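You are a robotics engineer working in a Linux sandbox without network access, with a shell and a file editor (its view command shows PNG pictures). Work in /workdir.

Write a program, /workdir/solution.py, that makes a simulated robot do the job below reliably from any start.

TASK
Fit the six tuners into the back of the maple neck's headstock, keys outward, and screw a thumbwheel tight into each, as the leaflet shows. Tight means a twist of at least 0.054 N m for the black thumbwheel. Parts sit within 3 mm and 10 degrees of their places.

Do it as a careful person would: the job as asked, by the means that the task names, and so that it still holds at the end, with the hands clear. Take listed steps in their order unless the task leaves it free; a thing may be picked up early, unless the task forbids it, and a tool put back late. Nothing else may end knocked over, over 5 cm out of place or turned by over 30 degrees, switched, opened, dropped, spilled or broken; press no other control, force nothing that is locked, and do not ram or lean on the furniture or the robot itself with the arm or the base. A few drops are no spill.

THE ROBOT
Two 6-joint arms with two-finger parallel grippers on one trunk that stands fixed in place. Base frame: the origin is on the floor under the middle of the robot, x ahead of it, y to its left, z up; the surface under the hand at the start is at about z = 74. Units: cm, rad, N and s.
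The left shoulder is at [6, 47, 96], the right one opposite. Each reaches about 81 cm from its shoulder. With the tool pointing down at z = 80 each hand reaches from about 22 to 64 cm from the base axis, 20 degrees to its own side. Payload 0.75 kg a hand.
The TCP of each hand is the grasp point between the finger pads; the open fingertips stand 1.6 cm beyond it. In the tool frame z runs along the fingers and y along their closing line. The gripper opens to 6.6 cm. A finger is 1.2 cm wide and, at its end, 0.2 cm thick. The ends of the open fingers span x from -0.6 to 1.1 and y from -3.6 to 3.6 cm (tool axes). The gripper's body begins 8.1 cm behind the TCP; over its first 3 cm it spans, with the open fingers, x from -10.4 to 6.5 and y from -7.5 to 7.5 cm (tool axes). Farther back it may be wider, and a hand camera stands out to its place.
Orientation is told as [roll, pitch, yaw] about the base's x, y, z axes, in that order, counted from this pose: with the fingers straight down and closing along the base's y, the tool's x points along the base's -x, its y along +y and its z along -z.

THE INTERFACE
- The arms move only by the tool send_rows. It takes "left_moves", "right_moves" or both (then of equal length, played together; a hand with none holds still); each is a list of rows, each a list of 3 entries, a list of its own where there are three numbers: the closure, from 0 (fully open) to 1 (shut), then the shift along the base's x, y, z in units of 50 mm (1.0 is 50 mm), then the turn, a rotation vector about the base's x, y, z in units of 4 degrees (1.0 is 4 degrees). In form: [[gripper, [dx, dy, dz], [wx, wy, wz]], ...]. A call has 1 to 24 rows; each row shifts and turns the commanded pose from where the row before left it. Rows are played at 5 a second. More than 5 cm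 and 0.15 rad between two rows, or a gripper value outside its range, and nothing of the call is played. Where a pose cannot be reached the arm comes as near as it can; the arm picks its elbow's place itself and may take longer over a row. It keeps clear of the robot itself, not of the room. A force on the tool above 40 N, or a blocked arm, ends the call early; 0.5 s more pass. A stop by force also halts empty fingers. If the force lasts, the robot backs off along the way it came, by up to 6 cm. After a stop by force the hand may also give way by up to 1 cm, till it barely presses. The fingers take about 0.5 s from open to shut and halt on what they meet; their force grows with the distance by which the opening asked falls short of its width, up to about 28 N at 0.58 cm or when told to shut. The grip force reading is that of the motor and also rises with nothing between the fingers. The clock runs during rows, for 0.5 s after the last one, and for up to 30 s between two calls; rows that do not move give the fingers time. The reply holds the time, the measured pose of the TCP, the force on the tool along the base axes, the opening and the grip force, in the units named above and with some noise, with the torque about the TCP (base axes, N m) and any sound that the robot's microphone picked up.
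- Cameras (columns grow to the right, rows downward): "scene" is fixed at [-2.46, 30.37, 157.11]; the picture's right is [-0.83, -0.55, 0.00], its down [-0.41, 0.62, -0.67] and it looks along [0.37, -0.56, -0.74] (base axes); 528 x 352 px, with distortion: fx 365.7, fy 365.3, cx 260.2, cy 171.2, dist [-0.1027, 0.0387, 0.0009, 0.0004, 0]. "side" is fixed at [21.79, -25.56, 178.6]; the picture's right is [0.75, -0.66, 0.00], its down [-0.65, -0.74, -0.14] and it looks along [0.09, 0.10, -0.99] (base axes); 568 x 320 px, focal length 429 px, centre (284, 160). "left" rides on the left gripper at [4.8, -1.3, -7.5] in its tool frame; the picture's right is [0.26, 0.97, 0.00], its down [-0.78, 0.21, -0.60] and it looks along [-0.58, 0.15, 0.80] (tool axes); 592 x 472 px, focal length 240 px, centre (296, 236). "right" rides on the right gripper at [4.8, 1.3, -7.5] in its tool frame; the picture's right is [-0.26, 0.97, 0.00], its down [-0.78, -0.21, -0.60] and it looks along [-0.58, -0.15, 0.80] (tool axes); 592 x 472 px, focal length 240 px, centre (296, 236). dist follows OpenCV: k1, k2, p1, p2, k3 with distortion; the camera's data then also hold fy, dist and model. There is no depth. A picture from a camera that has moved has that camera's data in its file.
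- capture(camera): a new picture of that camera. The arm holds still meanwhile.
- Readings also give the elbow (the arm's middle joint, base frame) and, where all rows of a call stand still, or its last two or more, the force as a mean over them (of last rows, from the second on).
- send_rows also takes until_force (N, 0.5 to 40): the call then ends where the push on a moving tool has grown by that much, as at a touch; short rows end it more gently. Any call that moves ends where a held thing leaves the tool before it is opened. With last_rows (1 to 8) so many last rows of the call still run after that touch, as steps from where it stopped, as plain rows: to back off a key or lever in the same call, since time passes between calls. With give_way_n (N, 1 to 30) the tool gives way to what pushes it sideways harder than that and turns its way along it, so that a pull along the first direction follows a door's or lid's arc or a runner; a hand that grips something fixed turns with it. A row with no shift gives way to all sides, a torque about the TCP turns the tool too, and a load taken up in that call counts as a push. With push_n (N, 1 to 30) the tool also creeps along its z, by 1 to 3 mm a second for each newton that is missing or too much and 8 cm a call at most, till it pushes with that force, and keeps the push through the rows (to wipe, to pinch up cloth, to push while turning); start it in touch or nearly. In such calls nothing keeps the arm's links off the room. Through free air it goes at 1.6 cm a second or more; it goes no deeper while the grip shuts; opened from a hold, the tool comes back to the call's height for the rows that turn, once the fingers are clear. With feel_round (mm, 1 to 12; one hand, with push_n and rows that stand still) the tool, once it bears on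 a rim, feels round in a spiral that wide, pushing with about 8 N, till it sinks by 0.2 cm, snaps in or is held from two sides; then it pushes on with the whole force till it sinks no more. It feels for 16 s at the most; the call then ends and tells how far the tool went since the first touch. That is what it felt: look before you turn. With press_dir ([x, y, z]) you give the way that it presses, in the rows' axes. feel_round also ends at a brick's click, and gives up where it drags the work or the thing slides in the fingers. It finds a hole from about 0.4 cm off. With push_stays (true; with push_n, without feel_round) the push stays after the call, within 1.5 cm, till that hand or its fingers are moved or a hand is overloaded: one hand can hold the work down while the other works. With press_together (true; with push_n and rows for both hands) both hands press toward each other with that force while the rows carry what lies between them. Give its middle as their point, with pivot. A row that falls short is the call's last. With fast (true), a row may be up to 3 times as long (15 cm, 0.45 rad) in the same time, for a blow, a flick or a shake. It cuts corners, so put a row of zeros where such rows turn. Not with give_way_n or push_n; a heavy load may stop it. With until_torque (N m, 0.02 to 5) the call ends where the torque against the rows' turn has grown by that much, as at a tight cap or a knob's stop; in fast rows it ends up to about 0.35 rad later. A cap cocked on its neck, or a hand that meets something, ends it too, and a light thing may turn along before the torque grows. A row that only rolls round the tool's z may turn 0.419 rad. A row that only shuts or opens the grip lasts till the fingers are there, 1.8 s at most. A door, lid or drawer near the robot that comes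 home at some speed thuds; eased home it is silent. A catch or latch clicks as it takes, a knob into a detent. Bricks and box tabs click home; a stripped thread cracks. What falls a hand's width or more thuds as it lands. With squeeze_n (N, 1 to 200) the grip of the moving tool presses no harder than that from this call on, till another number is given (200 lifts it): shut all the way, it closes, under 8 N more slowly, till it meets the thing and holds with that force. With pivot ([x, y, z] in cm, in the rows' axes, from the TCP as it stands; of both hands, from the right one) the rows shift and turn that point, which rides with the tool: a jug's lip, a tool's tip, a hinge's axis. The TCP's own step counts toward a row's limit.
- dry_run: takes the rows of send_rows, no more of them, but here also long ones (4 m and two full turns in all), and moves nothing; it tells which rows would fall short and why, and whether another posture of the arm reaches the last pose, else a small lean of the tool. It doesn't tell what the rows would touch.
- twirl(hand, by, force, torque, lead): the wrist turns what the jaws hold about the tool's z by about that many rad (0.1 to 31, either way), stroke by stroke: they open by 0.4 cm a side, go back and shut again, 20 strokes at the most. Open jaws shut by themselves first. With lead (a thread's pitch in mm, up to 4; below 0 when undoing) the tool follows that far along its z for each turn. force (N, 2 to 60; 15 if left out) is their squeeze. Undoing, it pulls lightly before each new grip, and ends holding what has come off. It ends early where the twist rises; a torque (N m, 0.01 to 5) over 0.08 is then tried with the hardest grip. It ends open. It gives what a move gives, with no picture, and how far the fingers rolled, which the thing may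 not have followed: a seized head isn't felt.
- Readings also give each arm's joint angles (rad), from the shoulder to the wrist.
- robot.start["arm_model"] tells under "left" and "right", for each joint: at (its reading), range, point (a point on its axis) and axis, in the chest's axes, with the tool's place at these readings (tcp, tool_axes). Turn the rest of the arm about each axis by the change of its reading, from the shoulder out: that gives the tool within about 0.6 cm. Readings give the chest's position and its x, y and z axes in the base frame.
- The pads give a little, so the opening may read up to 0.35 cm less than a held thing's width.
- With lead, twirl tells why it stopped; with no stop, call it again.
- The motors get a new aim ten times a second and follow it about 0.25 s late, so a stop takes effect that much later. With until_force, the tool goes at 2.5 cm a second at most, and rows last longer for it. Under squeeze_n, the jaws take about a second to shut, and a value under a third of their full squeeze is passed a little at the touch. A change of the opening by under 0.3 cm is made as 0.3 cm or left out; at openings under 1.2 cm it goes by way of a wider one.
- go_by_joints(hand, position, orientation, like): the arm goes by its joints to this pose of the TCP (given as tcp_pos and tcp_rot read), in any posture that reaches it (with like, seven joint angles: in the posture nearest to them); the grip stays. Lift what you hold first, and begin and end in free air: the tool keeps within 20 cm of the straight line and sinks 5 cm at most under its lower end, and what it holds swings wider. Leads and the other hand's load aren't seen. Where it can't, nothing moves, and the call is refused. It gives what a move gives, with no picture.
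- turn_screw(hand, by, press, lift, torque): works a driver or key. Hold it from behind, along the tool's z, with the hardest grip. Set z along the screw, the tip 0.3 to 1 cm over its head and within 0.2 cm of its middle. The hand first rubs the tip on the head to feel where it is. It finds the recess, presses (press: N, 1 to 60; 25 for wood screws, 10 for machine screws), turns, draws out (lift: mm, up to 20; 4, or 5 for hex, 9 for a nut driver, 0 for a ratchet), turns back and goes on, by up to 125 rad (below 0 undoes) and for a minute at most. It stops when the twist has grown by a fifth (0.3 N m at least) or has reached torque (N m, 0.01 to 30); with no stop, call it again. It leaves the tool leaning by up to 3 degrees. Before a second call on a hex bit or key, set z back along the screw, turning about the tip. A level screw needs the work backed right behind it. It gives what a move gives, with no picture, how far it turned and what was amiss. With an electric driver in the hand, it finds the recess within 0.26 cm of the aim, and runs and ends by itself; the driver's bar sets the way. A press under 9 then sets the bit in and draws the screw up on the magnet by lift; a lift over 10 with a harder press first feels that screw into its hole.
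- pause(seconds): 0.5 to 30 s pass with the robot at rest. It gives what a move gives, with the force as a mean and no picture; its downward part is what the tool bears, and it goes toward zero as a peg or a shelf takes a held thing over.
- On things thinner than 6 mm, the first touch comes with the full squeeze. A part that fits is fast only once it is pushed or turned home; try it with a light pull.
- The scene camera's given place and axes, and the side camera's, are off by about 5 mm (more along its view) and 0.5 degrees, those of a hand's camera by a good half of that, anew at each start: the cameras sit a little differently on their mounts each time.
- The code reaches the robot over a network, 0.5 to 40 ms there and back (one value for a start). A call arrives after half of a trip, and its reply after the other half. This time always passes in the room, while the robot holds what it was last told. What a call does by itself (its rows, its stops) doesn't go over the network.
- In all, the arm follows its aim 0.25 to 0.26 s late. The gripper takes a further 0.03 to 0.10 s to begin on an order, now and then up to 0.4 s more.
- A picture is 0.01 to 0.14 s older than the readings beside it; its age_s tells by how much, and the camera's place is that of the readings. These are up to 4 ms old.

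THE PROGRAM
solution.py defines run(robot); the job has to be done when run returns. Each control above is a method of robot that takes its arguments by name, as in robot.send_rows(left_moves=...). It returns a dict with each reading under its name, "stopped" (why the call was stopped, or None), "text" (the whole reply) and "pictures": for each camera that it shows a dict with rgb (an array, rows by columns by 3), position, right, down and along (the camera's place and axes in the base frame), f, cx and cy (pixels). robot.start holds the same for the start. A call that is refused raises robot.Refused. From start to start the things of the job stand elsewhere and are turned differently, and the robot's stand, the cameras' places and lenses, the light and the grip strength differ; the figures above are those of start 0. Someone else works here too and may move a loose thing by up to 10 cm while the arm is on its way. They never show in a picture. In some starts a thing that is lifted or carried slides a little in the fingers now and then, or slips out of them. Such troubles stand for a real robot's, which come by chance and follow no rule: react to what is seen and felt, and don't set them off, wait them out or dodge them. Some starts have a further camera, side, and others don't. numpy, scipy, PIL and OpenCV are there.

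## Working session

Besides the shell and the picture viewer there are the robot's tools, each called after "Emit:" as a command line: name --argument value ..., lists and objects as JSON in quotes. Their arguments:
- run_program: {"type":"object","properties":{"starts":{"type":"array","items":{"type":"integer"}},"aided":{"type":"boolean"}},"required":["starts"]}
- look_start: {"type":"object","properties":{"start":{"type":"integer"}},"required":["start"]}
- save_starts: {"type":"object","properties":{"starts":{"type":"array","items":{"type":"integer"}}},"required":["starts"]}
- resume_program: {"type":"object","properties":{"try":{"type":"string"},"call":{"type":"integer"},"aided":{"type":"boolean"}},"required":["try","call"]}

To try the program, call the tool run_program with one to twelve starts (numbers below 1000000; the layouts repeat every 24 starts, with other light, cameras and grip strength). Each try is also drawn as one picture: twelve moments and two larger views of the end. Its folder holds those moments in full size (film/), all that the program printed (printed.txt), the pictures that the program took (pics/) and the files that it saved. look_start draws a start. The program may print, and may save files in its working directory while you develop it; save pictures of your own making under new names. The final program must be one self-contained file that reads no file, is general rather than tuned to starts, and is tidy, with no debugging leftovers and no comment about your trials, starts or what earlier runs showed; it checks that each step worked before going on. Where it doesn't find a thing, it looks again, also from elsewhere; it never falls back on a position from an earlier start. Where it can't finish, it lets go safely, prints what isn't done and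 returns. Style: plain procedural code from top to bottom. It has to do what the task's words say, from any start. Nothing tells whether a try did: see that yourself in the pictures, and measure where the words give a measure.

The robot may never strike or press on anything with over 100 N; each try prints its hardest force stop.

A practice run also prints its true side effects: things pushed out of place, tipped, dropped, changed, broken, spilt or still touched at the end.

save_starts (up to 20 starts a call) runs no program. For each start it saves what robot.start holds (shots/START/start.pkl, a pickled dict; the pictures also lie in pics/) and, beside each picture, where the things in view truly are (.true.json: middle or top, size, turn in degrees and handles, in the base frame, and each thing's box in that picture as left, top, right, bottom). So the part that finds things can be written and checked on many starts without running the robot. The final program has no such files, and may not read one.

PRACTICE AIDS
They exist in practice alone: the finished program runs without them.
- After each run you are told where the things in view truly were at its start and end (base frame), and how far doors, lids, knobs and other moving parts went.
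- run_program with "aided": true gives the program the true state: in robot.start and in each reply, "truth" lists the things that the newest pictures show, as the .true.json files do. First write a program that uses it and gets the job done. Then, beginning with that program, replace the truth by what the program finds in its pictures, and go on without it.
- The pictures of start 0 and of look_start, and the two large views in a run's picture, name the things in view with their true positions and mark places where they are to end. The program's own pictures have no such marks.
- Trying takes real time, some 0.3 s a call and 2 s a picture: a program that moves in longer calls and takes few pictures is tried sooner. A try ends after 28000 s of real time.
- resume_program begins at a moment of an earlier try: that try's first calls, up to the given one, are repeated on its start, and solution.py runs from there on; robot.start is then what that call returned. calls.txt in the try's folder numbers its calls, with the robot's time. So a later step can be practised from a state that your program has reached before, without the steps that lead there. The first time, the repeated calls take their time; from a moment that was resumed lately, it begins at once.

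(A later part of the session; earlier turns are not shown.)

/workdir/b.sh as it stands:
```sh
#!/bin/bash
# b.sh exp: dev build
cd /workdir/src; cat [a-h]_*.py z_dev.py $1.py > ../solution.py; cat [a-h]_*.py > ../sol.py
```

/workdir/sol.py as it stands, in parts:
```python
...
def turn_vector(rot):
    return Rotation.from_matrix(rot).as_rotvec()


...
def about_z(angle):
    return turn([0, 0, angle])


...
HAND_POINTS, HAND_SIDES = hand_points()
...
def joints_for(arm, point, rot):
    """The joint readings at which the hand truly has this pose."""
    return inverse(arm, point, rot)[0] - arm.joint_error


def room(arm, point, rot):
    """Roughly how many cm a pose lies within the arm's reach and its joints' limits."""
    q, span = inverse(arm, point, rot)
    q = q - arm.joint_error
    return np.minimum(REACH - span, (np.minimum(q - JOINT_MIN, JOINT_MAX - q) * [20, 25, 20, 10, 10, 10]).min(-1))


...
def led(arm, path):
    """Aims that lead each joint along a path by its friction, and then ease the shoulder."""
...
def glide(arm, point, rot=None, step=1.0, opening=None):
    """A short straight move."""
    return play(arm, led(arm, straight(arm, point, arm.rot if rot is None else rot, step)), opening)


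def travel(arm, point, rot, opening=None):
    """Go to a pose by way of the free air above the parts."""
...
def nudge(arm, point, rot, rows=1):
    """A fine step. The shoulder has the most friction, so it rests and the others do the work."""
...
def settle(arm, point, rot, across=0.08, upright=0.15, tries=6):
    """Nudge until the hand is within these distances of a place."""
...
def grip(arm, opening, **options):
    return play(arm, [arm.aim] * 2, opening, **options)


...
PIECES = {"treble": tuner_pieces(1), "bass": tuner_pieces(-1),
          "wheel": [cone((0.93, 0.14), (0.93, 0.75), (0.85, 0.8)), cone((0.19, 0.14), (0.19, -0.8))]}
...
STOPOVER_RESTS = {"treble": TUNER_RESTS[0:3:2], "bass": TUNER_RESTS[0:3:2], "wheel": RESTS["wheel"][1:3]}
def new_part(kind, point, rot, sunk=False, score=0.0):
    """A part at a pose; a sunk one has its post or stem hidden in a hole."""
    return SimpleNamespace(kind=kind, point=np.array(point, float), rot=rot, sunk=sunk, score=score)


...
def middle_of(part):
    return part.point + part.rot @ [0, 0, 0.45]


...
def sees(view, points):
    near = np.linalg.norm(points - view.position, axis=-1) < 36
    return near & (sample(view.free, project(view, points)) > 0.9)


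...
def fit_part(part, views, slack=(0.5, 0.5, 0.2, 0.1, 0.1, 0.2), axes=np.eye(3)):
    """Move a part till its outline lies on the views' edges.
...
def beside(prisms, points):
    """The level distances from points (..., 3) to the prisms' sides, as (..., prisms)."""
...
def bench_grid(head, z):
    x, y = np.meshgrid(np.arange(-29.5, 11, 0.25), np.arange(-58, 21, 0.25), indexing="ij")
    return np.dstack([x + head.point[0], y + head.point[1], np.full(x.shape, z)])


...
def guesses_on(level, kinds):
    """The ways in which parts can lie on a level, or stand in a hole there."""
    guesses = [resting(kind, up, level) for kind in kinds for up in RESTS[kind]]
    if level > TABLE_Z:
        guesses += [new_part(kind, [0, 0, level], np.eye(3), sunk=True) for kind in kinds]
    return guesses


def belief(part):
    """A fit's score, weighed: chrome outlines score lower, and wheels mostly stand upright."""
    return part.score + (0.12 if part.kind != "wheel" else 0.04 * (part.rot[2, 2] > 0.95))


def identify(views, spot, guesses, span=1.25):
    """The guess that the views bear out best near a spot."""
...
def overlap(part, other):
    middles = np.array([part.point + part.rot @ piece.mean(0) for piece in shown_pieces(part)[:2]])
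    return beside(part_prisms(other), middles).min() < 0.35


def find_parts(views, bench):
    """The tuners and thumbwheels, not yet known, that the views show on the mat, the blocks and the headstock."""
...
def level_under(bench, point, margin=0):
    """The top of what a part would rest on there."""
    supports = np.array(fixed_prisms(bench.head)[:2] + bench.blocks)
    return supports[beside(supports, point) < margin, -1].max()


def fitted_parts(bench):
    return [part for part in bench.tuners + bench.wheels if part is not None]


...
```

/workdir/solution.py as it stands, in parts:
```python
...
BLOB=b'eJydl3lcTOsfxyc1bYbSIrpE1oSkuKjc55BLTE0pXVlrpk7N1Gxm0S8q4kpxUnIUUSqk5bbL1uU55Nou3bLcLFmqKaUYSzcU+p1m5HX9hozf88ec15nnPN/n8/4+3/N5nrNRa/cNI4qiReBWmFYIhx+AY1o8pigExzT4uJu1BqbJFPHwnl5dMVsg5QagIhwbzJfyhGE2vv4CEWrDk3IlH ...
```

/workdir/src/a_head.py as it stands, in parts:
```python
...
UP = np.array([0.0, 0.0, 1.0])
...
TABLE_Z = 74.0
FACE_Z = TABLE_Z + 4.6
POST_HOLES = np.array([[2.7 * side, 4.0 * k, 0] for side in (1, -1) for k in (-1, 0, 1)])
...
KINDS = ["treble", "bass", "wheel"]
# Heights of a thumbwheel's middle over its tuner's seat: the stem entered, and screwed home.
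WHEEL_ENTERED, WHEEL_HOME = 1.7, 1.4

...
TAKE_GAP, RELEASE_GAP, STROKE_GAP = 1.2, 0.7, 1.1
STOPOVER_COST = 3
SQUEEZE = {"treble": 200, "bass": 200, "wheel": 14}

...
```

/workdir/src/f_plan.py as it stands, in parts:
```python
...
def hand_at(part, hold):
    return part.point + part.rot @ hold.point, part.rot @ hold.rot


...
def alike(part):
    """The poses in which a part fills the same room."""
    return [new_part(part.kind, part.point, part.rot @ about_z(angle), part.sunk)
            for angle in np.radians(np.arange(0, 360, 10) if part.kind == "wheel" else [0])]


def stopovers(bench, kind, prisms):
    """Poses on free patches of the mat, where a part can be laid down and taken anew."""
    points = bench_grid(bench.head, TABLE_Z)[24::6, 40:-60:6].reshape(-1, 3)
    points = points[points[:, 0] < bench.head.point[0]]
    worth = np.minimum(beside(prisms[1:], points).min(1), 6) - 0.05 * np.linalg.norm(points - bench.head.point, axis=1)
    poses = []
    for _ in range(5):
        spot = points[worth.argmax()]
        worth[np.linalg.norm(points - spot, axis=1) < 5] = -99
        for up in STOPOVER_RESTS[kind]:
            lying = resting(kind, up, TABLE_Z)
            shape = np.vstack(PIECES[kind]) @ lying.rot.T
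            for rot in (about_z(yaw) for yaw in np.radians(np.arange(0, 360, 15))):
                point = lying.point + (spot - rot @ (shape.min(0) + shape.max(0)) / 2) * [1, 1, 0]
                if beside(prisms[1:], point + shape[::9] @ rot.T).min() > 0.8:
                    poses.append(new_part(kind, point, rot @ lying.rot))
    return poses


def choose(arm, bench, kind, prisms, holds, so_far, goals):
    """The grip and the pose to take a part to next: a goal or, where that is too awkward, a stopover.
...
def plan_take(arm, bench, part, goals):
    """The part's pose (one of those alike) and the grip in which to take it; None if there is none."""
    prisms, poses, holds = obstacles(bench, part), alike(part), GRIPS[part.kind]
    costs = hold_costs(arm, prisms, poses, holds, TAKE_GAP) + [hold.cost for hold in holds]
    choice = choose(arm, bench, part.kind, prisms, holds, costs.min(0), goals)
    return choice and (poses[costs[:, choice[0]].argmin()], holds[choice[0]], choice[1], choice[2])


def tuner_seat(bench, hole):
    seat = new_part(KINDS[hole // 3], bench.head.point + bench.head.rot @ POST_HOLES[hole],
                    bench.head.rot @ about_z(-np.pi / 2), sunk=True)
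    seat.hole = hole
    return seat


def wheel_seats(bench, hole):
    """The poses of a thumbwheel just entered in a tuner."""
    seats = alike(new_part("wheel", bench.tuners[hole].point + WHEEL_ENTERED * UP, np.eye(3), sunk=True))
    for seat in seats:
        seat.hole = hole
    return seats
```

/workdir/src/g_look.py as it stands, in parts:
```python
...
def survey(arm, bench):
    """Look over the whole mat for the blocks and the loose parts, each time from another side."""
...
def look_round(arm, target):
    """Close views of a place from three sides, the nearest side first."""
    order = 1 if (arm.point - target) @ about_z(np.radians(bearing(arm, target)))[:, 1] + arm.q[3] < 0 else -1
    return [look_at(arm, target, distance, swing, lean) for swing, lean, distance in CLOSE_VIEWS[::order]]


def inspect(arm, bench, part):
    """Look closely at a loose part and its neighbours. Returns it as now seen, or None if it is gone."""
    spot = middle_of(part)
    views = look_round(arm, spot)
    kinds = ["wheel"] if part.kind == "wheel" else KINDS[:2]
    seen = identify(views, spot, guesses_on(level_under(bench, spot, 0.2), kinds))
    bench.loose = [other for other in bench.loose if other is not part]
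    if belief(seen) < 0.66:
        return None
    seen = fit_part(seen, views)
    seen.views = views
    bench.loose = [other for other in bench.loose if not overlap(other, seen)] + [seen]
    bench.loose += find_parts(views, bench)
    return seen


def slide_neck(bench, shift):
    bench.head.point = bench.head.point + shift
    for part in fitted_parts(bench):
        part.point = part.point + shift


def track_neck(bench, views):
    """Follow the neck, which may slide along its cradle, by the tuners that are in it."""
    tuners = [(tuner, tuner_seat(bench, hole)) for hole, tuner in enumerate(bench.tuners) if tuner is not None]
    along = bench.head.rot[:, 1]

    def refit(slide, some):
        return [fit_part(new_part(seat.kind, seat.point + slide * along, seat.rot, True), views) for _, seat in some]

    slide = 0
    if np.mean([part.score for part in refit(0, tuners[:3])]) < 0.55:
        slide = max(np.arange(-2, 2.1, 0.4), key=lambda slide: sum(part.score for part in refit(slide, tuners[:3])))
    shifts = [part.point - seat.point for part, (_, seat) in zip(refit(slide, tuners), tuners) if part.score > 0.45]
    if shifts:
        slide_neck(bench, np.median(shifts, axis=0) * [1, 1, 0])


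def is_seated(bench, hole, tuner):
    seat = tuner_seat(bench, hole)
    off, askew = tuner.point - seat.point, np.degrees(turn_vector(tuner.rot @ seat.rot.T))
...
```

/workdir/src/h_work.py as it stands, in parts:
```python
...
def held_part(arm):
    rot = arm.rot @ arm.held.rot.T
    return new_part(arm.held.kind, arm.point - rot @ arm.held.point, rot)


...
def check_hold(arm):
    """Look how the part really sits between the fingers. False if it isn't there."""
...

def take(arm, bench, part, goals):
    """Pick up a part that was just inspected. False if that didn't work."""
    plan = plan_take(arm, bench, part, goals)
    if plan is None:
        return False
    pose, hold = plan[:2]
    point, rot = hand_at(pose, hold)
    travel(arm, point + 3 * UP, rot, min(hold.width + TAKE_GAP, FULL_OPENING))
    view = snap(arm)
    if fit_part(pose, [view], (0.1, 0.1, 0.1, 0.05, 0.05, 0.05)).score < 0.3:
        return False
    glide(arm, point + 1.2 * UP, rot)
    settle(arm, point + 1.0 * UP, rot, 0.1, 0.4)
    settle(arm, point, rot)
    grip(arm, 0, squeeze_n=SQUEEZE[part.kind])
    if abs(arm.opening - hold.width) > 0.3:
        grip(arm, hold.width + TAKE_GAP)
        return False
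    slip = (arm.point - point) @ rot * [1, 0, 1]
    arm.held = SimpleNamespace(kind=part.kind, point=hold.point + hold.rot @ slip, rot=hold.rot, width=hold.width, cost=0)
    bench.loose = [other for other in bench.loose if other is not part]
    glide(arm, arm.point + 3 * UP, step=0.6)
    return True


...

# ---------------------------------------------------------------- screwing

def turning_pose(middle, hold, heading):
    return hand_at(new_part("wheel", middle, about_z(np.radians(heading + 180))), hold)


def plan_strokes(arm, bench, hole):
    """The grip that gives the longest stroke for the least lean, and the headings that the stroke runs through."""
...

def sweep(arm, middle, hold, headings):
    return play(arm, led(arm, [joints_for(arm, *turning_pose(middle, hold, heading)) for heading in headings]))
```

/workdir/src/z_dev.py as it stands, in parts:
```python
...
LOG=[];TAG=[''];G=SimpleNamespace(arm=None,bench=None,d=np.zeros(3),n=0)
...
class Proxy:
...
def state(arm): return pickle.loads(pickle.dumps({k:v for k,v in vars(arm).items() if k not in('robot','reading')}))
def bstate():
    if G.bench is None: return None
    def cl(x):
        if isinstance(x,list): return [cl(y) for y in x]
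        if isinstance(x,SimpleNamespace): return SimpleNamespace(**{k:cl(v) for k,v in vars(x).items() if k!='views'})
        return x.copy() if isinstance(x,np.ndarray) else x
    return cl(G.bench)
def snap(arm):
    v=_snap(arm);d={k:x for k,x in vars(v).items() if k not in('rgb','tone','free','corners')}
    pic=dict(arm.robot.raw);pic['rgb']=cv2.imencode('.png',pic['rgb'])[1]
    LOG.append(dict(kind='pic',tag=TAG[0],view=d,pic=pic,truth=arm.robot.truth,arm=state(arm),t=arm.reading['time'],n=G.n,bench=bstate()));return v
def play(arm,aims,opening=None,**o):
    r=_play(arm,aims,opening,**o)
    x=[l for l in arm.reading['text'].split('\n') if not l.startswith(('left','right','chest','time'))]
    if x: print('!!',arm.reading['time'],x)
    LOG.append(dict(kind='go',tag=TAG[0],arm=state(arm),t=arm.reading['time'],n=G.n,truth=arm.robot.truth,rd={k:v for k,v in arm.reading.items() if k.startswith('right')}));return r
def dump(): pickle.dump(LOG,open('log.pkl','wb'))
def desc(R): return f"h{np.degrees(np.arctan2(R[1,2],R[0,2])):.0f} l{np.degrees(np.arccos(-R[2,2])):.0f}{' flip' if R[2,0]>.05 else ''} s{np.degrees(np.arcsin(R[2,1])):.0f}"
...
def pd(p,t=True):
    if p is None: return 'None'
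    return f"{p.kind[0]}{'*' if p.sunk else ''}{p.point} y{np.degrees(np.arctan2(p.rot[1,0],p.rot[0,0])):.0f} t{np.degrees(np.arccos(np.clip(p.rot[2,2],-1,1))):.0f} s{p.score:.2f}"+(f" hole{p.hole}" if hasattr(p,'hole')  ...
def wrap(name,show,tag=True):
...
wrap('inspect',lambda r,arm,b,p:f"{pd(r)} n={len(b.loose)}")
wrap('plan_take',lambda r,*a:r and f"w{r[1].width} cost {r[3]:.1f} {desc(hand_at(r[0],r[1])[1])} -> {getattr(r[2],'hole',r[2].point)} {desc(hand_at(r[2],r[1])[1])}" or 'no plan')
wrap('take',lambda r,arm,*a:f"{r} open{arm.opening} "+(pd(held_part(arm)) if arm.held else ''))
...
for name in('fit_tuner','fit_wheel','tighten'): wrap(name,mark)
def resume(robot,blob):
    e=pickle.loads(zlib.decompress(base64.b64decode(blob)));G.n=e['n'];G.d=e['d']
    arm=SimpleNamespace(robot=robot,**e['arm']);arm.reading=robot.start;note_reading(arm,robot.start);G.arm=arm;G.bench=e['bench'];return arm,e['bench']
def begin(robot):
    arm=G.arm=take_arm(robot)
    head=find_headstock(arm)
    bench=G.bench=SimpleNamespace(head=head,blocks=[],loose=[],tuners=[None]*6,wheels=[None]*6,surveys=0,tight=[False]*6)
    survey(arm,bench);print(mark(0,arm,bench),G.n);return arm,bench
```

Emit:
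resume_program --try "020_start1" --call 298 --aided true

```text
start 1: the program ran to its end; ended at 710 s after 159 calls; force stops 0; side effects: none; picture: runs/022_start1/film.png
truly, at the start (base frame, cm): treble side tuner middle [41.5, 3.9, 76.6], turned -83.0 degrees; treble side tuner middle [42.2, -1.5, 76.6], turned -83.0 degrees; treble side tuner middle [42.8, -7.0, 76.6], turned -83.0 degrees; bass side tuner middle [34.2, 3.1, 76.6], turned -83.0 degrees; bass side tuner middle [34.9, -2.4, 76.6], turned -83.0 degrees; bass side tuner middle [35.5, -7.8, 76.6], turned -83.0 degrees; black thumbwheel middle [28.1, -25.0, 74.8], turned 85.0 degrees; black thumbwheel middle [46.0, -22.6, 74.8], turned 74.0 degrees; black thumbwheel middle [40.6, -18.7, 74.8], turned 134.0 degrees; black thumbwheel middle [39.2, -39.5, 74.8], turned -108.0 degrees; black thumbwheel middle [39.5, -44.3, 74.8], turned 42.0 degrees; black thumbwheel middle [46.9, -34.7, 74.8], turned -142.0 degrees; tuner block middle [38.5, -2.1, 75.6], turned -83.0 degrees; red tape gun middle [45.7, 19.4, 76.9], turned 2.0 degrees; thumbwheel block middle [38.3, -27.0, 74.8], turned -90.0 degrees; maple guitar neck middle [54.3, -29.2, 77.6], turned -90.0 degrees
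truly, at the end (base frame, cm): treble side tuner middle [58.5, -0.5, 78.0], turned -94.0 degrees; treble side tuner middle [58.4, -4.4, 78.0], turned -88.0 degrees; treble side tuner middle [58.4, -8.4, 78.0], turned -89.0 degrees; bass side tuner middle [50.1, -4.4, 78.0], turned -91.0 degrees; bass side tuner middle [50.1, -0.4, 78.0], turned -90.0 degrees; bass side tuner middle [50.1, -8.5, 78.0], turned -89.0 degrees; black thumbwheel middle [57.0, -0.8, 80.0], turned 167.0 degrees; black thumbwheel middle [40.6, -18.7, 74.8], turned 134.0 degrees; tuner block middle [38.2, -2.7, 75.6], turned -83.0 degrees; red tape gun middle [45.7, 19.4, 76.9], turned 2.0 degrees; maple guitar neck middle [54.2, -29.1, 77.6], turned -90.0 degrees; tuner leaflet middle [71.9, -28.2, 87.3], turned -91.0 degrees; thumbwheel block middle [38.3, -27.0, 74.8], turned -90.0 degrees; brown carton back bottom flap middle [34.4, 42.5, 75.1], turned to 0.0 degrees (shut 90.0, open 0.0); brown carton back wall middle [43.3, 42.5, 75.1], turned to 178.0 degrees (shut 90.0, open 0.0); brown carton back top flap middle [52.2, 42.5, 75.1], turned to 0.0 degrees (shut 90.0, open 0.0)
truly, parts that move: brown carton back bottom flap turns from 90 (shut) to 0 (open) degrees: 0 at the start, 0 to 0 on the way, 0 at the end; brown carton back wall turns from 90 (shut) to 0 (open) degrees: 178 at the start, 178 to 178 on the way, 178 at the end; brown carton back top flap turns from 90 (shut) to 0 (open) degrees: 0 at the start, 0 to 0 on the way, 0 at the end
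, -94.0, 1) [54.3, -29.2]
569    swept e[ 0.14  0.02 -0.06] o1.76 F[-13.6 -19.7   2.8] Mz0.376| (80.2, 138.0) (78.1, -92.0, 1) [54.3, -29.2]
581 shut e[ 0.08 -0.07  0.14] o1.76 F[-10.3  -6.2   1.3] Mz-0.060| (80.1, 137.0) (78.1, -93.0, 0) [54.3, -29.2]
587    swept e[0.22 0.04 0.14] o1.79 F[-15.2 -21.5   3.4] Mz0.322| (80.2, 67.0) (78.1, -92.0, 2) [54.3, -29.2]
596 shut e[-0.07  0.05 -0.09] o1.79 F[12.6  6.8  1.4] Mz0.305| (80.1, 68.0) (78.1, -91.0, 2) [54.3, -29.2]
600    swept e[0.13 0.03 0.01] o1.76 F[-16.5 -21.9   3.3] Mz0.318| (80.2, 2.0) (78.1, -94.0, 2) [54.3, -29.2]
612 shut e[-0.03  0.03 -0.06] o1.76 F[ 2.4 -0.3 -0.2] Mz0.105| (80.1, 2.0) (78.1, -93.0, 2) [54.3, -29.2]
616    swept e[0.11 0.05 0.01] o1.76 F[-14.5 -20.6   3.5] Mz0.301| (80.2, -67.0) (78.1, -92.0, 1) [54.3, -29.2]
629 shut e[-0.16 -0.04 -0.1 ] o1.79 F[-6.6 -3.7 -1.4] Mz-0.233| (80.2, -68.0) (78.2, -92.0, 1) [54.3, -29.2]
!! 631.8 ['stopped in row 11 (right hand): the torque grew by the amount asked; the commanded pose is now the measured one']
632    swept e[ 0.1   0.06 -0.24] o1.79 F[6.  9.4 2.3] Mz-0.143| (80.1, -114.0) (78.0, -92.0, 1) [54.3, -29.2]
644 shut e[-0.03  0.02 -0.02] o1.76 F[1.5 2.3 0.3] Mz-0.065| (80.1, -115.0) (78.1, -92.0, 2) [54.3, -29.2]
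651    swept e[ 0.2   0.05 -0.04] o1.76 F[ 6.3 10.2  4. ] Mz-0.282| (80.1, -178.0) (78.0, -94.0, 2) [54.3, -29.2]
660 shut e[-0.04  0.01 -0.24] o1.79 F[ 2.6 -0.4  1.2] Mz0.167| (80.0, -177.0) (78.1, -93.0, 1) [54.3, -29.2]
667    swept e[ 0.09  0.11 -0.2 ] o1.76 F[3.8 7.2 1.8] Mz-0.190| (80.0, 164.0) (78.1, -96.0, 0) [54.3, -29.1]
677 shut e[-0.01  0.   -0.09] o1.76 F[9.3 4.1 2.8] Mz0.319| (80.1, 171.0) (78.1, -89.0, 1) [54.3, -29.1]
682    swept e[ 0.14  0.09 -0.16] o1.76 F[-13.  -18.6   1. ] Mz0.472| (80.0, 164.0) (78.1, -96.0, 0) [54.3, -29.1]
693 shut e[-0.03  0.02  0.05] o1.76 F[-11.4  -7.2  -0.3] Mz-0.156| (80.1, 172.0) (78.1, -88.0, 0) [54.3, -29.1]
!! 696.9 ['stopped in row 11 (right hand): the torque grew by the amount asked; the commanded pose is now the measured one']
697    swept e[ 0.26  0.23 -0.05] o1.76 F[9.2 9.9 1.1] Mz-0.138| (80.0, 169.0) (78.0, -92.0, 0) [54.3, -29.1]
706 shut e[-0.12  0.04 -0.08] o1.76 F[-6.  -4.2 -0.6] Mz-0.282| (80.0, 169.0) (78.1, -92.0, 0) [54.3, -29.1]
!! 708.5 ['stopped in row 5 (right hand): the torque grew by the amount asked; the commanded pose is now the measured one']
708    swept e[-0.09  0.23 -0.11] o1.76 F[-14.1  -9.2   1.4] Mz-0.076| (80.1, 166.0) (78.1, -95.0, 1) [54.2, -29.1]
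```

```bash
cd /workdir; cat runs/022_start1/printed.txt | cut -c1-260
```

```text
407 shut e[-0.01 -0.05 -0.07] o1.76 F[12.9  8.3  2.3] Mz0.299| (80.3, 170.0) (78.1, -90.0, 0) [54.3, -29.2]
412    swept e[0.24 0.   0.03] o1.76 F[-16.3 -22.9   3.8] Mz0.328| (80.3, 102.0) (78.1, -92.0, 3) [54.3, -29.2]
421 shut e[ 0.05 -0.01  0.03] o1.76 F[ 1.6 -0.3  0.3] Mz-0.031| (80.3, 101.0) (78.1, -92.0, 1) [54.3, -29.2]
427    swept e[ 0.18 -0.02  0.09] o1.76 F[-2.2 -4.9  2.8] Mz-0.181| (80.3, 32.0) (78.1, -92.0, 2) [54.3, -29.2]
439 shut e[ 0.06 -0.04  0.13] o1.76 F[-1.3 -0.3  0.9] Mz-0.157| (80.3, 32.0) (78.1, -92.0, 1) [54.3, -29.2]
446    swept e[0.29 0.01 0.13] o1.76 F[-3.5 -4.6  4.6] Mz-0.246| (80.3, -38.0) (78.0, -92.0, 3) [54.3, -29.2]
456 shut e[-0.03 -0.02 -0.11] o1.76 F[ 0.9 -1.3  1.1] Mz0.058| (80.2, -35.0) (78.1, -89.0, 1) [54.3, -29.2]
462    swept e[ 0.23 -0.   -0.05] o1.76 F[-12.7 -16.9   1.7] Mz0.296| (80.3, -101.0) (78.0, -90.0, 3) [54.3, -29.2]
472 shut e[0.1  0.02 0.1 ] o1.76 F[13.8  8.9 -0.6] Mz0.303| (80.2, -102.0) (78.1, -90.0, 2) [54.3, -29.2]
476    swept e[ 0.23 -0.01  0.1 ] o1.76 F[-3.3 -9.   3.6] Mz0.162| (80.2, -171.0) (78.0, -92.0, 1) [54.3, -29.2]
486 shut e[-0.06  0.    0.02] o1.79 F[-10.7  -8.2   0.7] Mz-0.103| (80.2, -172.0) (78.1, -93.0, 1) [54.3, -29.2]
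491    swept e[0.21 0.04 0.03] o1.79 F[-2.2 -3.2  2.8] Mz-0.147| (80.2, 118.0) (78.0, -92.0, 3) [54.3, -29.2]
502 shut e[0.08 0.04 0.04] o1.76 F[-9.7 -7.2 -0.7] Mz-0.044| (80.3, 121.0) (78.2, -89.0, 3) [54.3, -29.2]
507    swept e[ 0.19  0.   -0.04] o1.76 F[-11.  -17.7   2. ] Mz0.307| (80.2, 53.0) (78.0, -92.0, 1) [54.3, -29.2]
516 shut e[-0.   -0.01  0.13] o1.76 F[15.2  7.9  0. ] Mz0.357| (80.2, 53.0) (78.1, -92.0, 0) [54.3, -29.2]
522    swept e[0.14 0.02 0.19] o1.76 F[-13.8 -19.    2.7] Mz0.294| (80.2, -17.0) (78.0, -92.0, 2) [54.3, -29.2]
532 shut e[-0.18  0.06 -0.17] o1.79 F[-6.5 -4.6 -0.2] Mz-0.307| (80.2, -15.0) (78.2, -90.0, 3) [54.3, -29.2]
539    swept e[-0.04  0.06 -0.24] o1.79 F[-11.7 -17.7   1.7] Mz0.352| (80.1, -89.0) (78.1, -95.0, 0) [54.3, -29.2]
549 shut e[0.11 0.05 0.15] o1.76 F[4.2 1.6 0.4] Mz0.027| (80.2, -86.0) (78.2, -92.0, 3) [54.3, -29.2]
!! 554.5 ['stopped in row 16 (right hand): the torque grew by the amount asked; the commanded pose is now the measured one']
554    swept e[0.14 0.01 0.11] o1.76 F[-4.7 -7.7  0.5] Mz0.203| (80.1, -153.0) (78.1, -94.0, 0) [54.3, -29.2]
565 shut e[ 0.01  0.04 -0.1 ] o1.76 F[7.9 4.  0. ] Mz0.307| (80.2, -152.0) (78.1, -94.0, 1) [54.3, -29.2]
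569    swept e[ 0.14  0.02 -0.06] o1.76 F[-13.6 -19.7   2.8] Mz0.376| (80.2, 138.0) (78.1, -92.0, 1) [54.3, -29.2]
581 shut e[ 0.08 -0.07  0.14] o1.76 F[-10.3  -6.2   1.3] Mz-0.060| (80.1, 137.0) (78.1, -93.0, 0) [54.3, -29.2]
587    swept e[0.22 0.04 0.14] o1.79 F[-15.2 -21.5   3.4] Mz0.322| (80.2, 67.0) (78.1, -92.0, 2) [54.3, -29.2]
596 shut e[-0.07  0.05 -0.09] o1.79 F[12.6  6.8  1.4] Mz0.305| (80.1, 68.0) (78.1, -91.0, 2) [54.3, -29.2]
600    swept e[0.13 0.03 0.01] o1.76 F[-16.5 -21.9   3.3] Mz0.318| (80.2, 2.0) (78.1, -94.0, 2) [54.3, -29.2]
612 shut e[-0.03  0.03 -0.06] o1.76 F[ 2.4 -0.3 -0.2] Mz0.105| (80.1, 2.0) (78.1, -93.0, 2) [54.3, -29.2]
616    swept e[0.11 0.05 0.01] o1.76 F[-14.5 -20.6   3.5] Mz0.301| (80.2, -67.0) (78.1, -92.0, 1) [54.3, -29.2]
629 shut e[-0.16 -0.04 -0.1 ] o1.79 F[-6.6 -3.7 -1.4] Mz-0.233| (80.2, -68.0) (78.2, -92.0, 1) [54.3, -29.2]
!! 631.8 ['stopped in row 11 (right hand): the torque grew by the amount asked; the commanded pose is now the measured one']
632    swept e[ 0.1   0.06 -0.24] o1.79 F[6.  9.4 2.3] Mz-0.143| (80.1, -114.0) (78.0, -92.0, 1) [54.3, -29.2]
644 shut e[-0.03  0.02 -0.02] o1.76 F[1.5 2.3 0.3] Mz-0.065| (80.1, -115.0) (78.1, -92.0, 2) [54.3, -29.2]
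651    swept e[ 0.2   0.05 -0.04] o1.76 F[ 6.3 10.2  4. ] Mz-0.282| (80.1, -178.0) (78.0, -94.0, 2) [54.3, -29.2]
660 shut e[-0.04  0.01 -0.24] o1.79 F[ 2.6 -0.4  1.2] Mz0.167| (80.0, -177.0) (78.1, -93.0, 1) [54.3, -29.2]
667    swept e[ 0.09  0.11 -0.2 ] o1.76 F[3.8 7.2 1.8] Mz-0.190| (80.0, 164.0) (78.1, -96.0, 0) [54.3, -29.1]
677 shut e[-0.01  0.   -0.09] o1.76 F[9.3 4.1 2.8] Mz0.319| (80.1, 171.0) (78.1, -89.0, 1) [54.3, -29.1]
682    swept e[ 0.14  0.09 -0.16] o1.76 F[-13.  -18.6   1. ] Mz0.472| (80.0, 164.0) (78.1, -96.0, 0) [54.3, -29.1]
693 shut e[-0.03  0.02  0.05] o1.76 F[-11.4  -7.2  -0.3] Mz-0.156| (80.1, 172.0) (78.1, -88.0, 0) [54.3, -29.1]
!! 696.9 ['stopped in row 11 (right hand): the torque grew by the amount asked; the commanded pose is now the measured one']
697    swept e[ 0.26  0.23 -0.05] o1.76 F[9.2 9.9 1.1] Mz-0.138| (80.0, 169.0) (78.0, -92.0, 0) [54.3, -29.1]
706 shut e[-0.12  0.04 -0.08] o1.76 F[-6.  -4.2 -0.6] Mz-0.282| (80.0, 169.0) (78.1, -92.0, 0) [54.3, -29.1]
!! 708.5 ['stopped in row 5 (right hand): the torque grew by the amount asked; the commanded pose is now the measured one']
708    swept e[-0.09  0.23 -0.11] o1.76 F[-14.1  -9.2   1.4] Mz-0.076| (80.1, 166.0) (78.1, -95.0, 1) [54.2, -29.1]
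```

```bash
cd /workdir; python3 - <<'E'
p='src/g_look.py';s=open(p).read()
a=s.index("def inspect(")
s=s[:a]+'''def inspect(arm, bench, part):
    """Look closely at a loose part and its neighbours. Returns it as now seen, or None if it is gone."""
    spot = middle_of(part)
    views = look_round(arm, spot)
    seen = identify(views, spot, guesses_on(level_under(bench, spot, 0.2), ["wheel"] if part.kind == "wheel" else KINDS[:2]))
    others = [other for other in bench.loose if other is not part]
    for other in others:
        if sum(sees(view, middle_of(other)[None])[0] for view in views) > 1:
            again = fit_part(other, views)
            if belief(again) > 0.75:
                other.point, other.rot = again.point, again.rot
    if belief(seen) < 0.66:
        bench.loose = others
        return None
    seen = fit_part(seen, views)
    bench.loose = [other for other in others if not overlap(other, seen)] + [seen]
    bench.loose += find_parts(views, bench)
    return seen


def track_neck(bench, views):
    """Follow the neck, which may slide along its cradle, by its holes or by the tuners in it."""
    seats = [tuner_seat(bench, hole) for hole in range(6) if bench.tuners[hole]]

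    def refit(slide, some):
        return [fit_part(new_part(seat.kind, seat.point + slide * bench.head.rot[:, 1], seat.rot, True), views)
                for seat in some]

    if seats:
        slide = 0
        if np.median([tuner.score for tuner in refit(0, seats)]) < 0.5:
            slide = max(np.arange(-2, 2.1, 0.4), key=lambda slide: sum(tuner.score for tuner in refit(slide, seats)))
        shifts = [tuner.point - seat.point for tuner, seat in zip(refit(slide, seats), seats) if tuner.score > 0.45]
    else:
        shifts = [view.position - bench.head.rot @ sighting[0] - bench.head.point
                  for view, sighting in zip(views, map(camera_over_headstock, views)) if sighting]
    shift = np.median(shifts, axis=0) * [1, 1, 0] if shifts else np.zeros(3)
    if np.linalg.norm(shift) > 0.12:
        for thing in [bench.head] + fitted_parts(bench):
            thing.point = thing.point + shift


def is_seated(seat, tuner):
    off, askew = tuner.point - seat.point, np.degrees(turn_vector(tuner.rot @ seat.rot.T))
    return tuner.score > 0.45 and np.linalg.norm(off) < 0.22 and np.linalg.norm(askew[:2]) < 6 and abs(askew[2]) < 8


def wheel_on(tuner, views):
    """The thumbwheel that stands in a tuner, or None."""
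    guesses = [new_part("wheel", tuner.point + height * UP, np.eye(3), True) for height in (1.4, 1.7, 2.0)]
    wheel = max((fit_part(guess, views, (0.15, 0.15, 0.3, 0.05, 0.05, 0.05)) for guess in guesses), key=belief)
    off = wheel.point - tuner.point
    return wheel if wheel.score > 0.6 and np.linalg.norm(off[:2]) < 0.25 and 1.2 < off[2] < 2.05 else None


def review(arm, bench, hole):
    """Look closely at a hole of the headstock, and note what is in it and what lies about."""
    views = look_round(arm, bench.head.point + bench.head.rot @ POST_HOLES[hole] * 0.7 + UP)
    track_neck(bench, views)
    seat = tuner_seat(bench, hole)
    tuner = fit_part(seat, views)
    if not is_seated(seat, tuner) or tuner.score < 0.6:
        tuner = max(tuner, identify(views, middle_of(seat), guesses_on(FACE_Z, [seat.kind])), key=belief)
    seated = is_seated(seat, tuner)
    bench.tuners[hole], bench.wheels[hole] = (tuner, wheel_on(tuner, views)) if seated else (None, None)
    bench.loose = [part for part in bench.loose if not overlap(part, seat)]
    if not seated and belief(tuner) > 0.56 and not any(overlap(tuner, part) for part in fitted_parts(bench)):
        bench.loose.append(tuner)
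    bench.loose += find_parts(views, bench)
'''
open(p,'w').write(s)

p='src/h_work.py';s=open(p).read()
a=s.index("def take(");b=s.index("# ---------------------------------------------------------------- screwing")
s=s[:a]+'''def rise(arm, height):
    """Lift the hand straight up, out of a tight place."""
    point, rot = arm.point, arm.rot
    for step in np.arange(1, height + 0.1):
        nudge(arm, point + step * UP, rot, 2)


def take(arm, bench, part, pose, hold):
    """Pick up a part, standing in a pose, with a grip. False if that didn't work."""
    point, rot = hand_at(pose, hold)
    travel(arm, point + 3 * UP, rot, hold.width + TAKE_GAP)
    if not still_there(pose, snap(arm)):
        return False
    glide(arm, point + 1.3 * UP, rot)
    settle(arm, point + 1.1 * UP, rot, 0.1, 0.4)
    settle(arm, point, rot)
    grip(arm, 0, squeeze_n=SQUEEZE[part.kind])
    if abs(arm.opening - hold.width) > 0.3:
        grip(arm, hold.width + TAKE_GAP)
        rise(arm, 2)
        return False
    slip = (arm.point - point) @ rot * [1, 0, 1]
    arm.held = SimpleNamespace(kind=part.kind, point=hold.point + hold.rot @ slip, rot=hold.rot, width=hold.width)
    bench.loose = [other for other in bench.loose if other is not part]
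    rise(arm, 3 if part.sunk and part.kind != "wheel" else 1)
    return True


def still_there(part, view):
    return fit_part(part, [view], (0.1, 0.1, 0.1, 0.05, 0.05, 0.05)).score > 0.3


def let_go(arm):
    grip(arm, arm.held.width + RELEASE_GAP)
    arm.held = None
    rise(arm, 2)


def heights_over(target):
    """The heights by which a part comes down to its place."""
    return (3.3, 2.9, 2.0, 1.1, 0.5, 0) if target.sunk and target.kind != "wheel" else (1.4, 1.0, 0.3, 0)


def carry(arm, bench, goals):
    """Bring the held part over a goal, or over a stopover. Returns that pose, or None if the part is lost."""
    for tries_left in (3, 2, 1, 0):
        if not check_hold(arm):
            return None
        choice = choose(arm, bench, arm.held.kind, obstacles(bench), [arm.held], np.zeros(1), goals)
        target = choice[1] if choice else free_place(arm, bench)
        point, rot = hand_at(target, arm.held)
        point = point + heights_over(target)[0] * UP
        if np.linalg.norm(point - arm.point) < 1.5 and np.linalg.norm(turn_vector(rot @ arm.rot.T)) < 0.2:
            break
        travel(arm, point, rot)
        goals = [target] if target.sunk else goals
    return target


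def free_place(arm, bench):
    """The held part as it is, on a free patch of the mat."""
    part = held_part(arm)
    lowest = min((np.vstack(PIECES[part.kind]) @ part.rot[2]).min(),
                 arm.point[2] - part.point[2] + (HAND_POINTS @ arm.rot[2]).min() - 0.2)
    places = [new_part(part.kind, spot - lowest * UP, about_z(yaw) @ part.rot)
              for spot in free_spots(bench, obstacles(bench)) for yaw in np.radians(np.arange(0, 360, 30))]
    return max(places, key=lambda place: min(room(arm, *hand_at(place, arm.held)), 3))


def lower(arm, target):
    """Lower the held part into its place. Returns how far above it the part stopped."""
    point, rot = hand_at(target, arm.held)
    heights = heights_over(target)
    settle(arm, point + heights[1] * UP, rot, 0.06, 0.2)
    for height in heights[2:]:
        settle(arm, point + height * UP, rot, 0.12, 0.15, 3)
        if arm.point[2] - point[2] > height + 0.4:
            break
    return arm.point[2] - point[2]


def pick_part(arm, bench, kind, goals):
    """The loose part of a kind to take next: a tuner that lies before one that stands, else the easiest."""
    plans = [(part, plan_take(arm, bench, part, goals)) for part in bench.loose if part.kind == kind]
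    plans = [(plan[3] - 10 * min(belief(part), 0.8) + 10 * (kind != "wheel" and part.sunk), part)
             for part, plan in plans if plan]
    return min(plans, key=lambda plan: plan[0])[1] if plans else None


def bring(arm, bench, kind, goals):
    """Take a loose part of a kind toward one of the goals, and see what has come of it."""
    part = pick_part(arm, bench, kind, goals)
    if part is None:
        return survey(arm, bench)
    part = inspect(arm, bench, part)
    plan = part and part.kind == kind and plan_take(arm, bench, part, goals)
    if not plan or not take(arm, bench, part, *plan[:2]):
        return
    target = carry(arm, bench, goals)
    if target is None:
        arm.held = None
        return survey(arm, bench)
    lower(arm, target)
    left = held_part(arm)
    let_go(arm)
    if target.sunk:
        review(arm, bench, target.hole)
    else:
        left.score = 1
        bench.loose.append(left)


'''+s[b:]
a=s.index("def sweep(")
s=s[:a]+'''def stroke(arm, middle, hold, headings):
    """Turn a thumbwheel clockwise once through the headings, pressing a little, and swing back over it.

    False if the fingers didn't get hold of it.
    """
    point, rot = turning_pose(middle, hold, headings[0])
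    if not arm.aim_known or np.linalg.norm(point - arm.point) > 3:
        travel(arm, point + 1.2 * UP, rot, hold.width + STROKE_GAP)
    settle(arm, point + 0.7 * UP, rot, 0.15, 0.5, 3)
    settle(arm, point, rot, 0.1, 0.15, 4)
    grip(arm, 0, squeeze_n=SQUEEZE["wheel"])
    held = abs(arm.opening - hold.width) < 0.15 and abs(arm.point[2] - point[2]) < 0.4
    if held:
        path = [joints_for(arm, *turning_pose(middle - 0.8 * UP, hold, heading)) for heading in headings[1:]]
        held = play(arm, led(arm, path)) and abs(arm.opening - hold.width) < 0.15
    grip(arm, hold.width + STROKE_GAP)
    if held:
        back = [(0.6, headings[-1])] + [(1.2, heading) for heading in np.r_[headings[:0:-2], headings[0]]]
        play(arm, led(arm, [joints_for(arm, *turning_pose(middle + lift * UP, hold, heading)) for lift, heading in back]))
    else:
        rise(arm, 2)
    return held


def turns_left(bench, hole):
    return np.clip((bench.wheels[hole].point[2] - FACE_Z - WHEEL_HOME) / PITCH, 0, 3)


def tighten(arm, bench, hole):
    """Screw a thumbwheel down. From near its stop, go on by a whole turn more, so that the fingers slip on it."""
    plan = plan_strokes(arm, bench, hole)
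    if plan is None:
        return
    hold, headings = plan
    left = turns_left(bench, hole)
    middle = np.r_[bench.tuners[hole].point[:2], FACE_Z + WHEEL_HOME + 0.1]
    count = int(np.ceil((left + (left < 1.5)) * 360 / (headings[0] - headings[-1])))
    done = all(stroke(arm, middle, hold, headings) for _ in range(count))
    review(arm, bench, hole)
    bench.tight[hole] = done and left < 1.5 and bench.wheels[hole] is not None and turns_left(bench, hole) < 1


# ---------------------------------------------------------------- the job

def next_step(arm, bench):
    """Do what comes next in the leaflet's order. False when all is done."""
    empty = [hole for hole in range(6) if bench.tuners[hole] is None]
    if empty:
        kind = KINDS[empty[0] // 3]
        bring(arm, bench, kind, [tuner_seat(bench, hole) for hole in empty if KINDS[hole // 3] == kind])
        return True
    for hole in (2, 1, 0, 5, 4, 3):
        if bench.wheels[hole] is None:
            bench.tight[hole] = False
            bring(arm, bench, "wheel", wheel_seats(bench, hole))
            return True
        if not bench.tight[hole]:
            tighten(arm, bench, hole)
            return True
    return False
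'''
open(p,'w').write(s)

p='src/f_plan.py';s=open(p).read()
a=s.index("def stopovers(");b=s.index("        for up in STOPOVER_RESTS")
s=s[:a]+'''def free_spots(bench, prisms):
    """Five roomy places on the mat, not far from the headstock."""
    points = bench_grid(bench.head, TABLE_Z)[24::6, 40:-60:6].reshape(-1, 3)
    points = points[points[:, 0] < bench.head.point[0]]
    worth = np.minimum(beside(prisms[1:], points).min(1), 6) - 0.05 * np.linalg.norm(points - bench.head.point, axis=1)
    spots = []
    for _ in range(5):
        spots.append(points[worth.argmax()])
        worth[np.linalg.norm(points - spots[-1], axis=1) < 5] = -99
    return spots


def stopovers(bench, kind, prisms):
    """Poses on free patches of the mat, where a part can be laid down and taken anew."""
    poses = []
    for spot in free_spots(bench, prisms):
'''+s[b:]
s=s.replace('''    seats = alike(new_part("wheel", bench.tuners[hole].point + WHEEL_ENTERED * UP, np.eye(3), sunk=True))''','''    seats = alike(new_part("wheel", [*bench.tuners[hole].point[:2], FACE_Z + WHEEL_ENTERED], np.eye(3), sunk=True))''')
open(p,'w').write(s)
p='src/a_head.py';s=open(p).read()
s=s.replace('"wheel": 14}','"wheel": 18}').replace("WHEEL_ENTERED, WHEEL_HOME = 1.7, 1.4","WHEEL_ENTERED, WHEEL_HOME, PITCH = 1.7, 1.4, 0.1")
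open(p,'w').write(s)

p='src/z_dev.py';s=open(p).read()
a=s.index("wrap('plan_take'");b=s.index("def resume(")
s=s[:a]+'''wrap('take',lambda r,arm,b,p,pose,hold:f"{r} w{hold.width} {desc(hand_at(pose,hold)[1])} open{arm.opening} "+(pd(held_part(arm)) if arm.held else ''))
wrap('still_there',lambda r,p,v:(lambda s:f"{r} {s:.2f}" if s<.6 else None)(fit_part(p,[v],(0.1, 0.1, 0.1, 0.05, 0.05, 0.05)).score),False)
wrap('check_hold',sh_hold)
wrap('carry',lambda r,arm,*a:pd(r,False)+' '+desc(arm.rot))
wrap('lower',lambda r,arm,t:f"{r:.2f} off{held_part(arm).point-t.point} {pd(held_part(arm))}")
wrap('let_go',lambda r,*a:None)
wrap('stroke',lambda r,*a:None if r else 'FAILED')
wrap('plan_strokes',lambda r,*a:r and f"l{np.degrees(np.arccos(-r[0].rot[2,2])):.0f} {r[1][[0,-1]]}" or 'NONE')
wrap('review',lambda r,arm,b,h:f"{h} head{b.head.point[:2]} true{[(np.array(t['centre'])+G.d+[0,24.2,1])[:2] for t in arm.robot.truth if 'neck' in t['name']][:1]} n={len(b.loose)} {pd(b.tuners[h])}"+(f"\\n        {pd(b.wheels[h])}" if b.wheels[h] else ''))
def mark(r,arm,b,*a):
    LOG.append(dict(kind='mark',n=G.n,arm=state(arm),bench=bstate(),d=G.d));return f"MARK {''.join(str(sum(bool(x[h]) for x in(b.tuners,b.wheels,b.tight))) for h in range(6))}"
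wrap('next_step',mark)
'''+s[b:]
open(p,'w').write(s)
E
cat > src/x3.py <<'E'
def run(robot):
    robot=Proxy(robot)
    try:
        arm,bench=resume(robot,BLOB) if 'BLOB' in globals() else begin(robot)
        for _ in range(globals().get('STEPS',40)):
            if not next_step(arm,bench): break
        print('END',mark(0,arm,bench),arm.reading['time'])
    finally: dump()
E
./b.sh x3; python3 -c "import solution"
```

```text
(no output)
```

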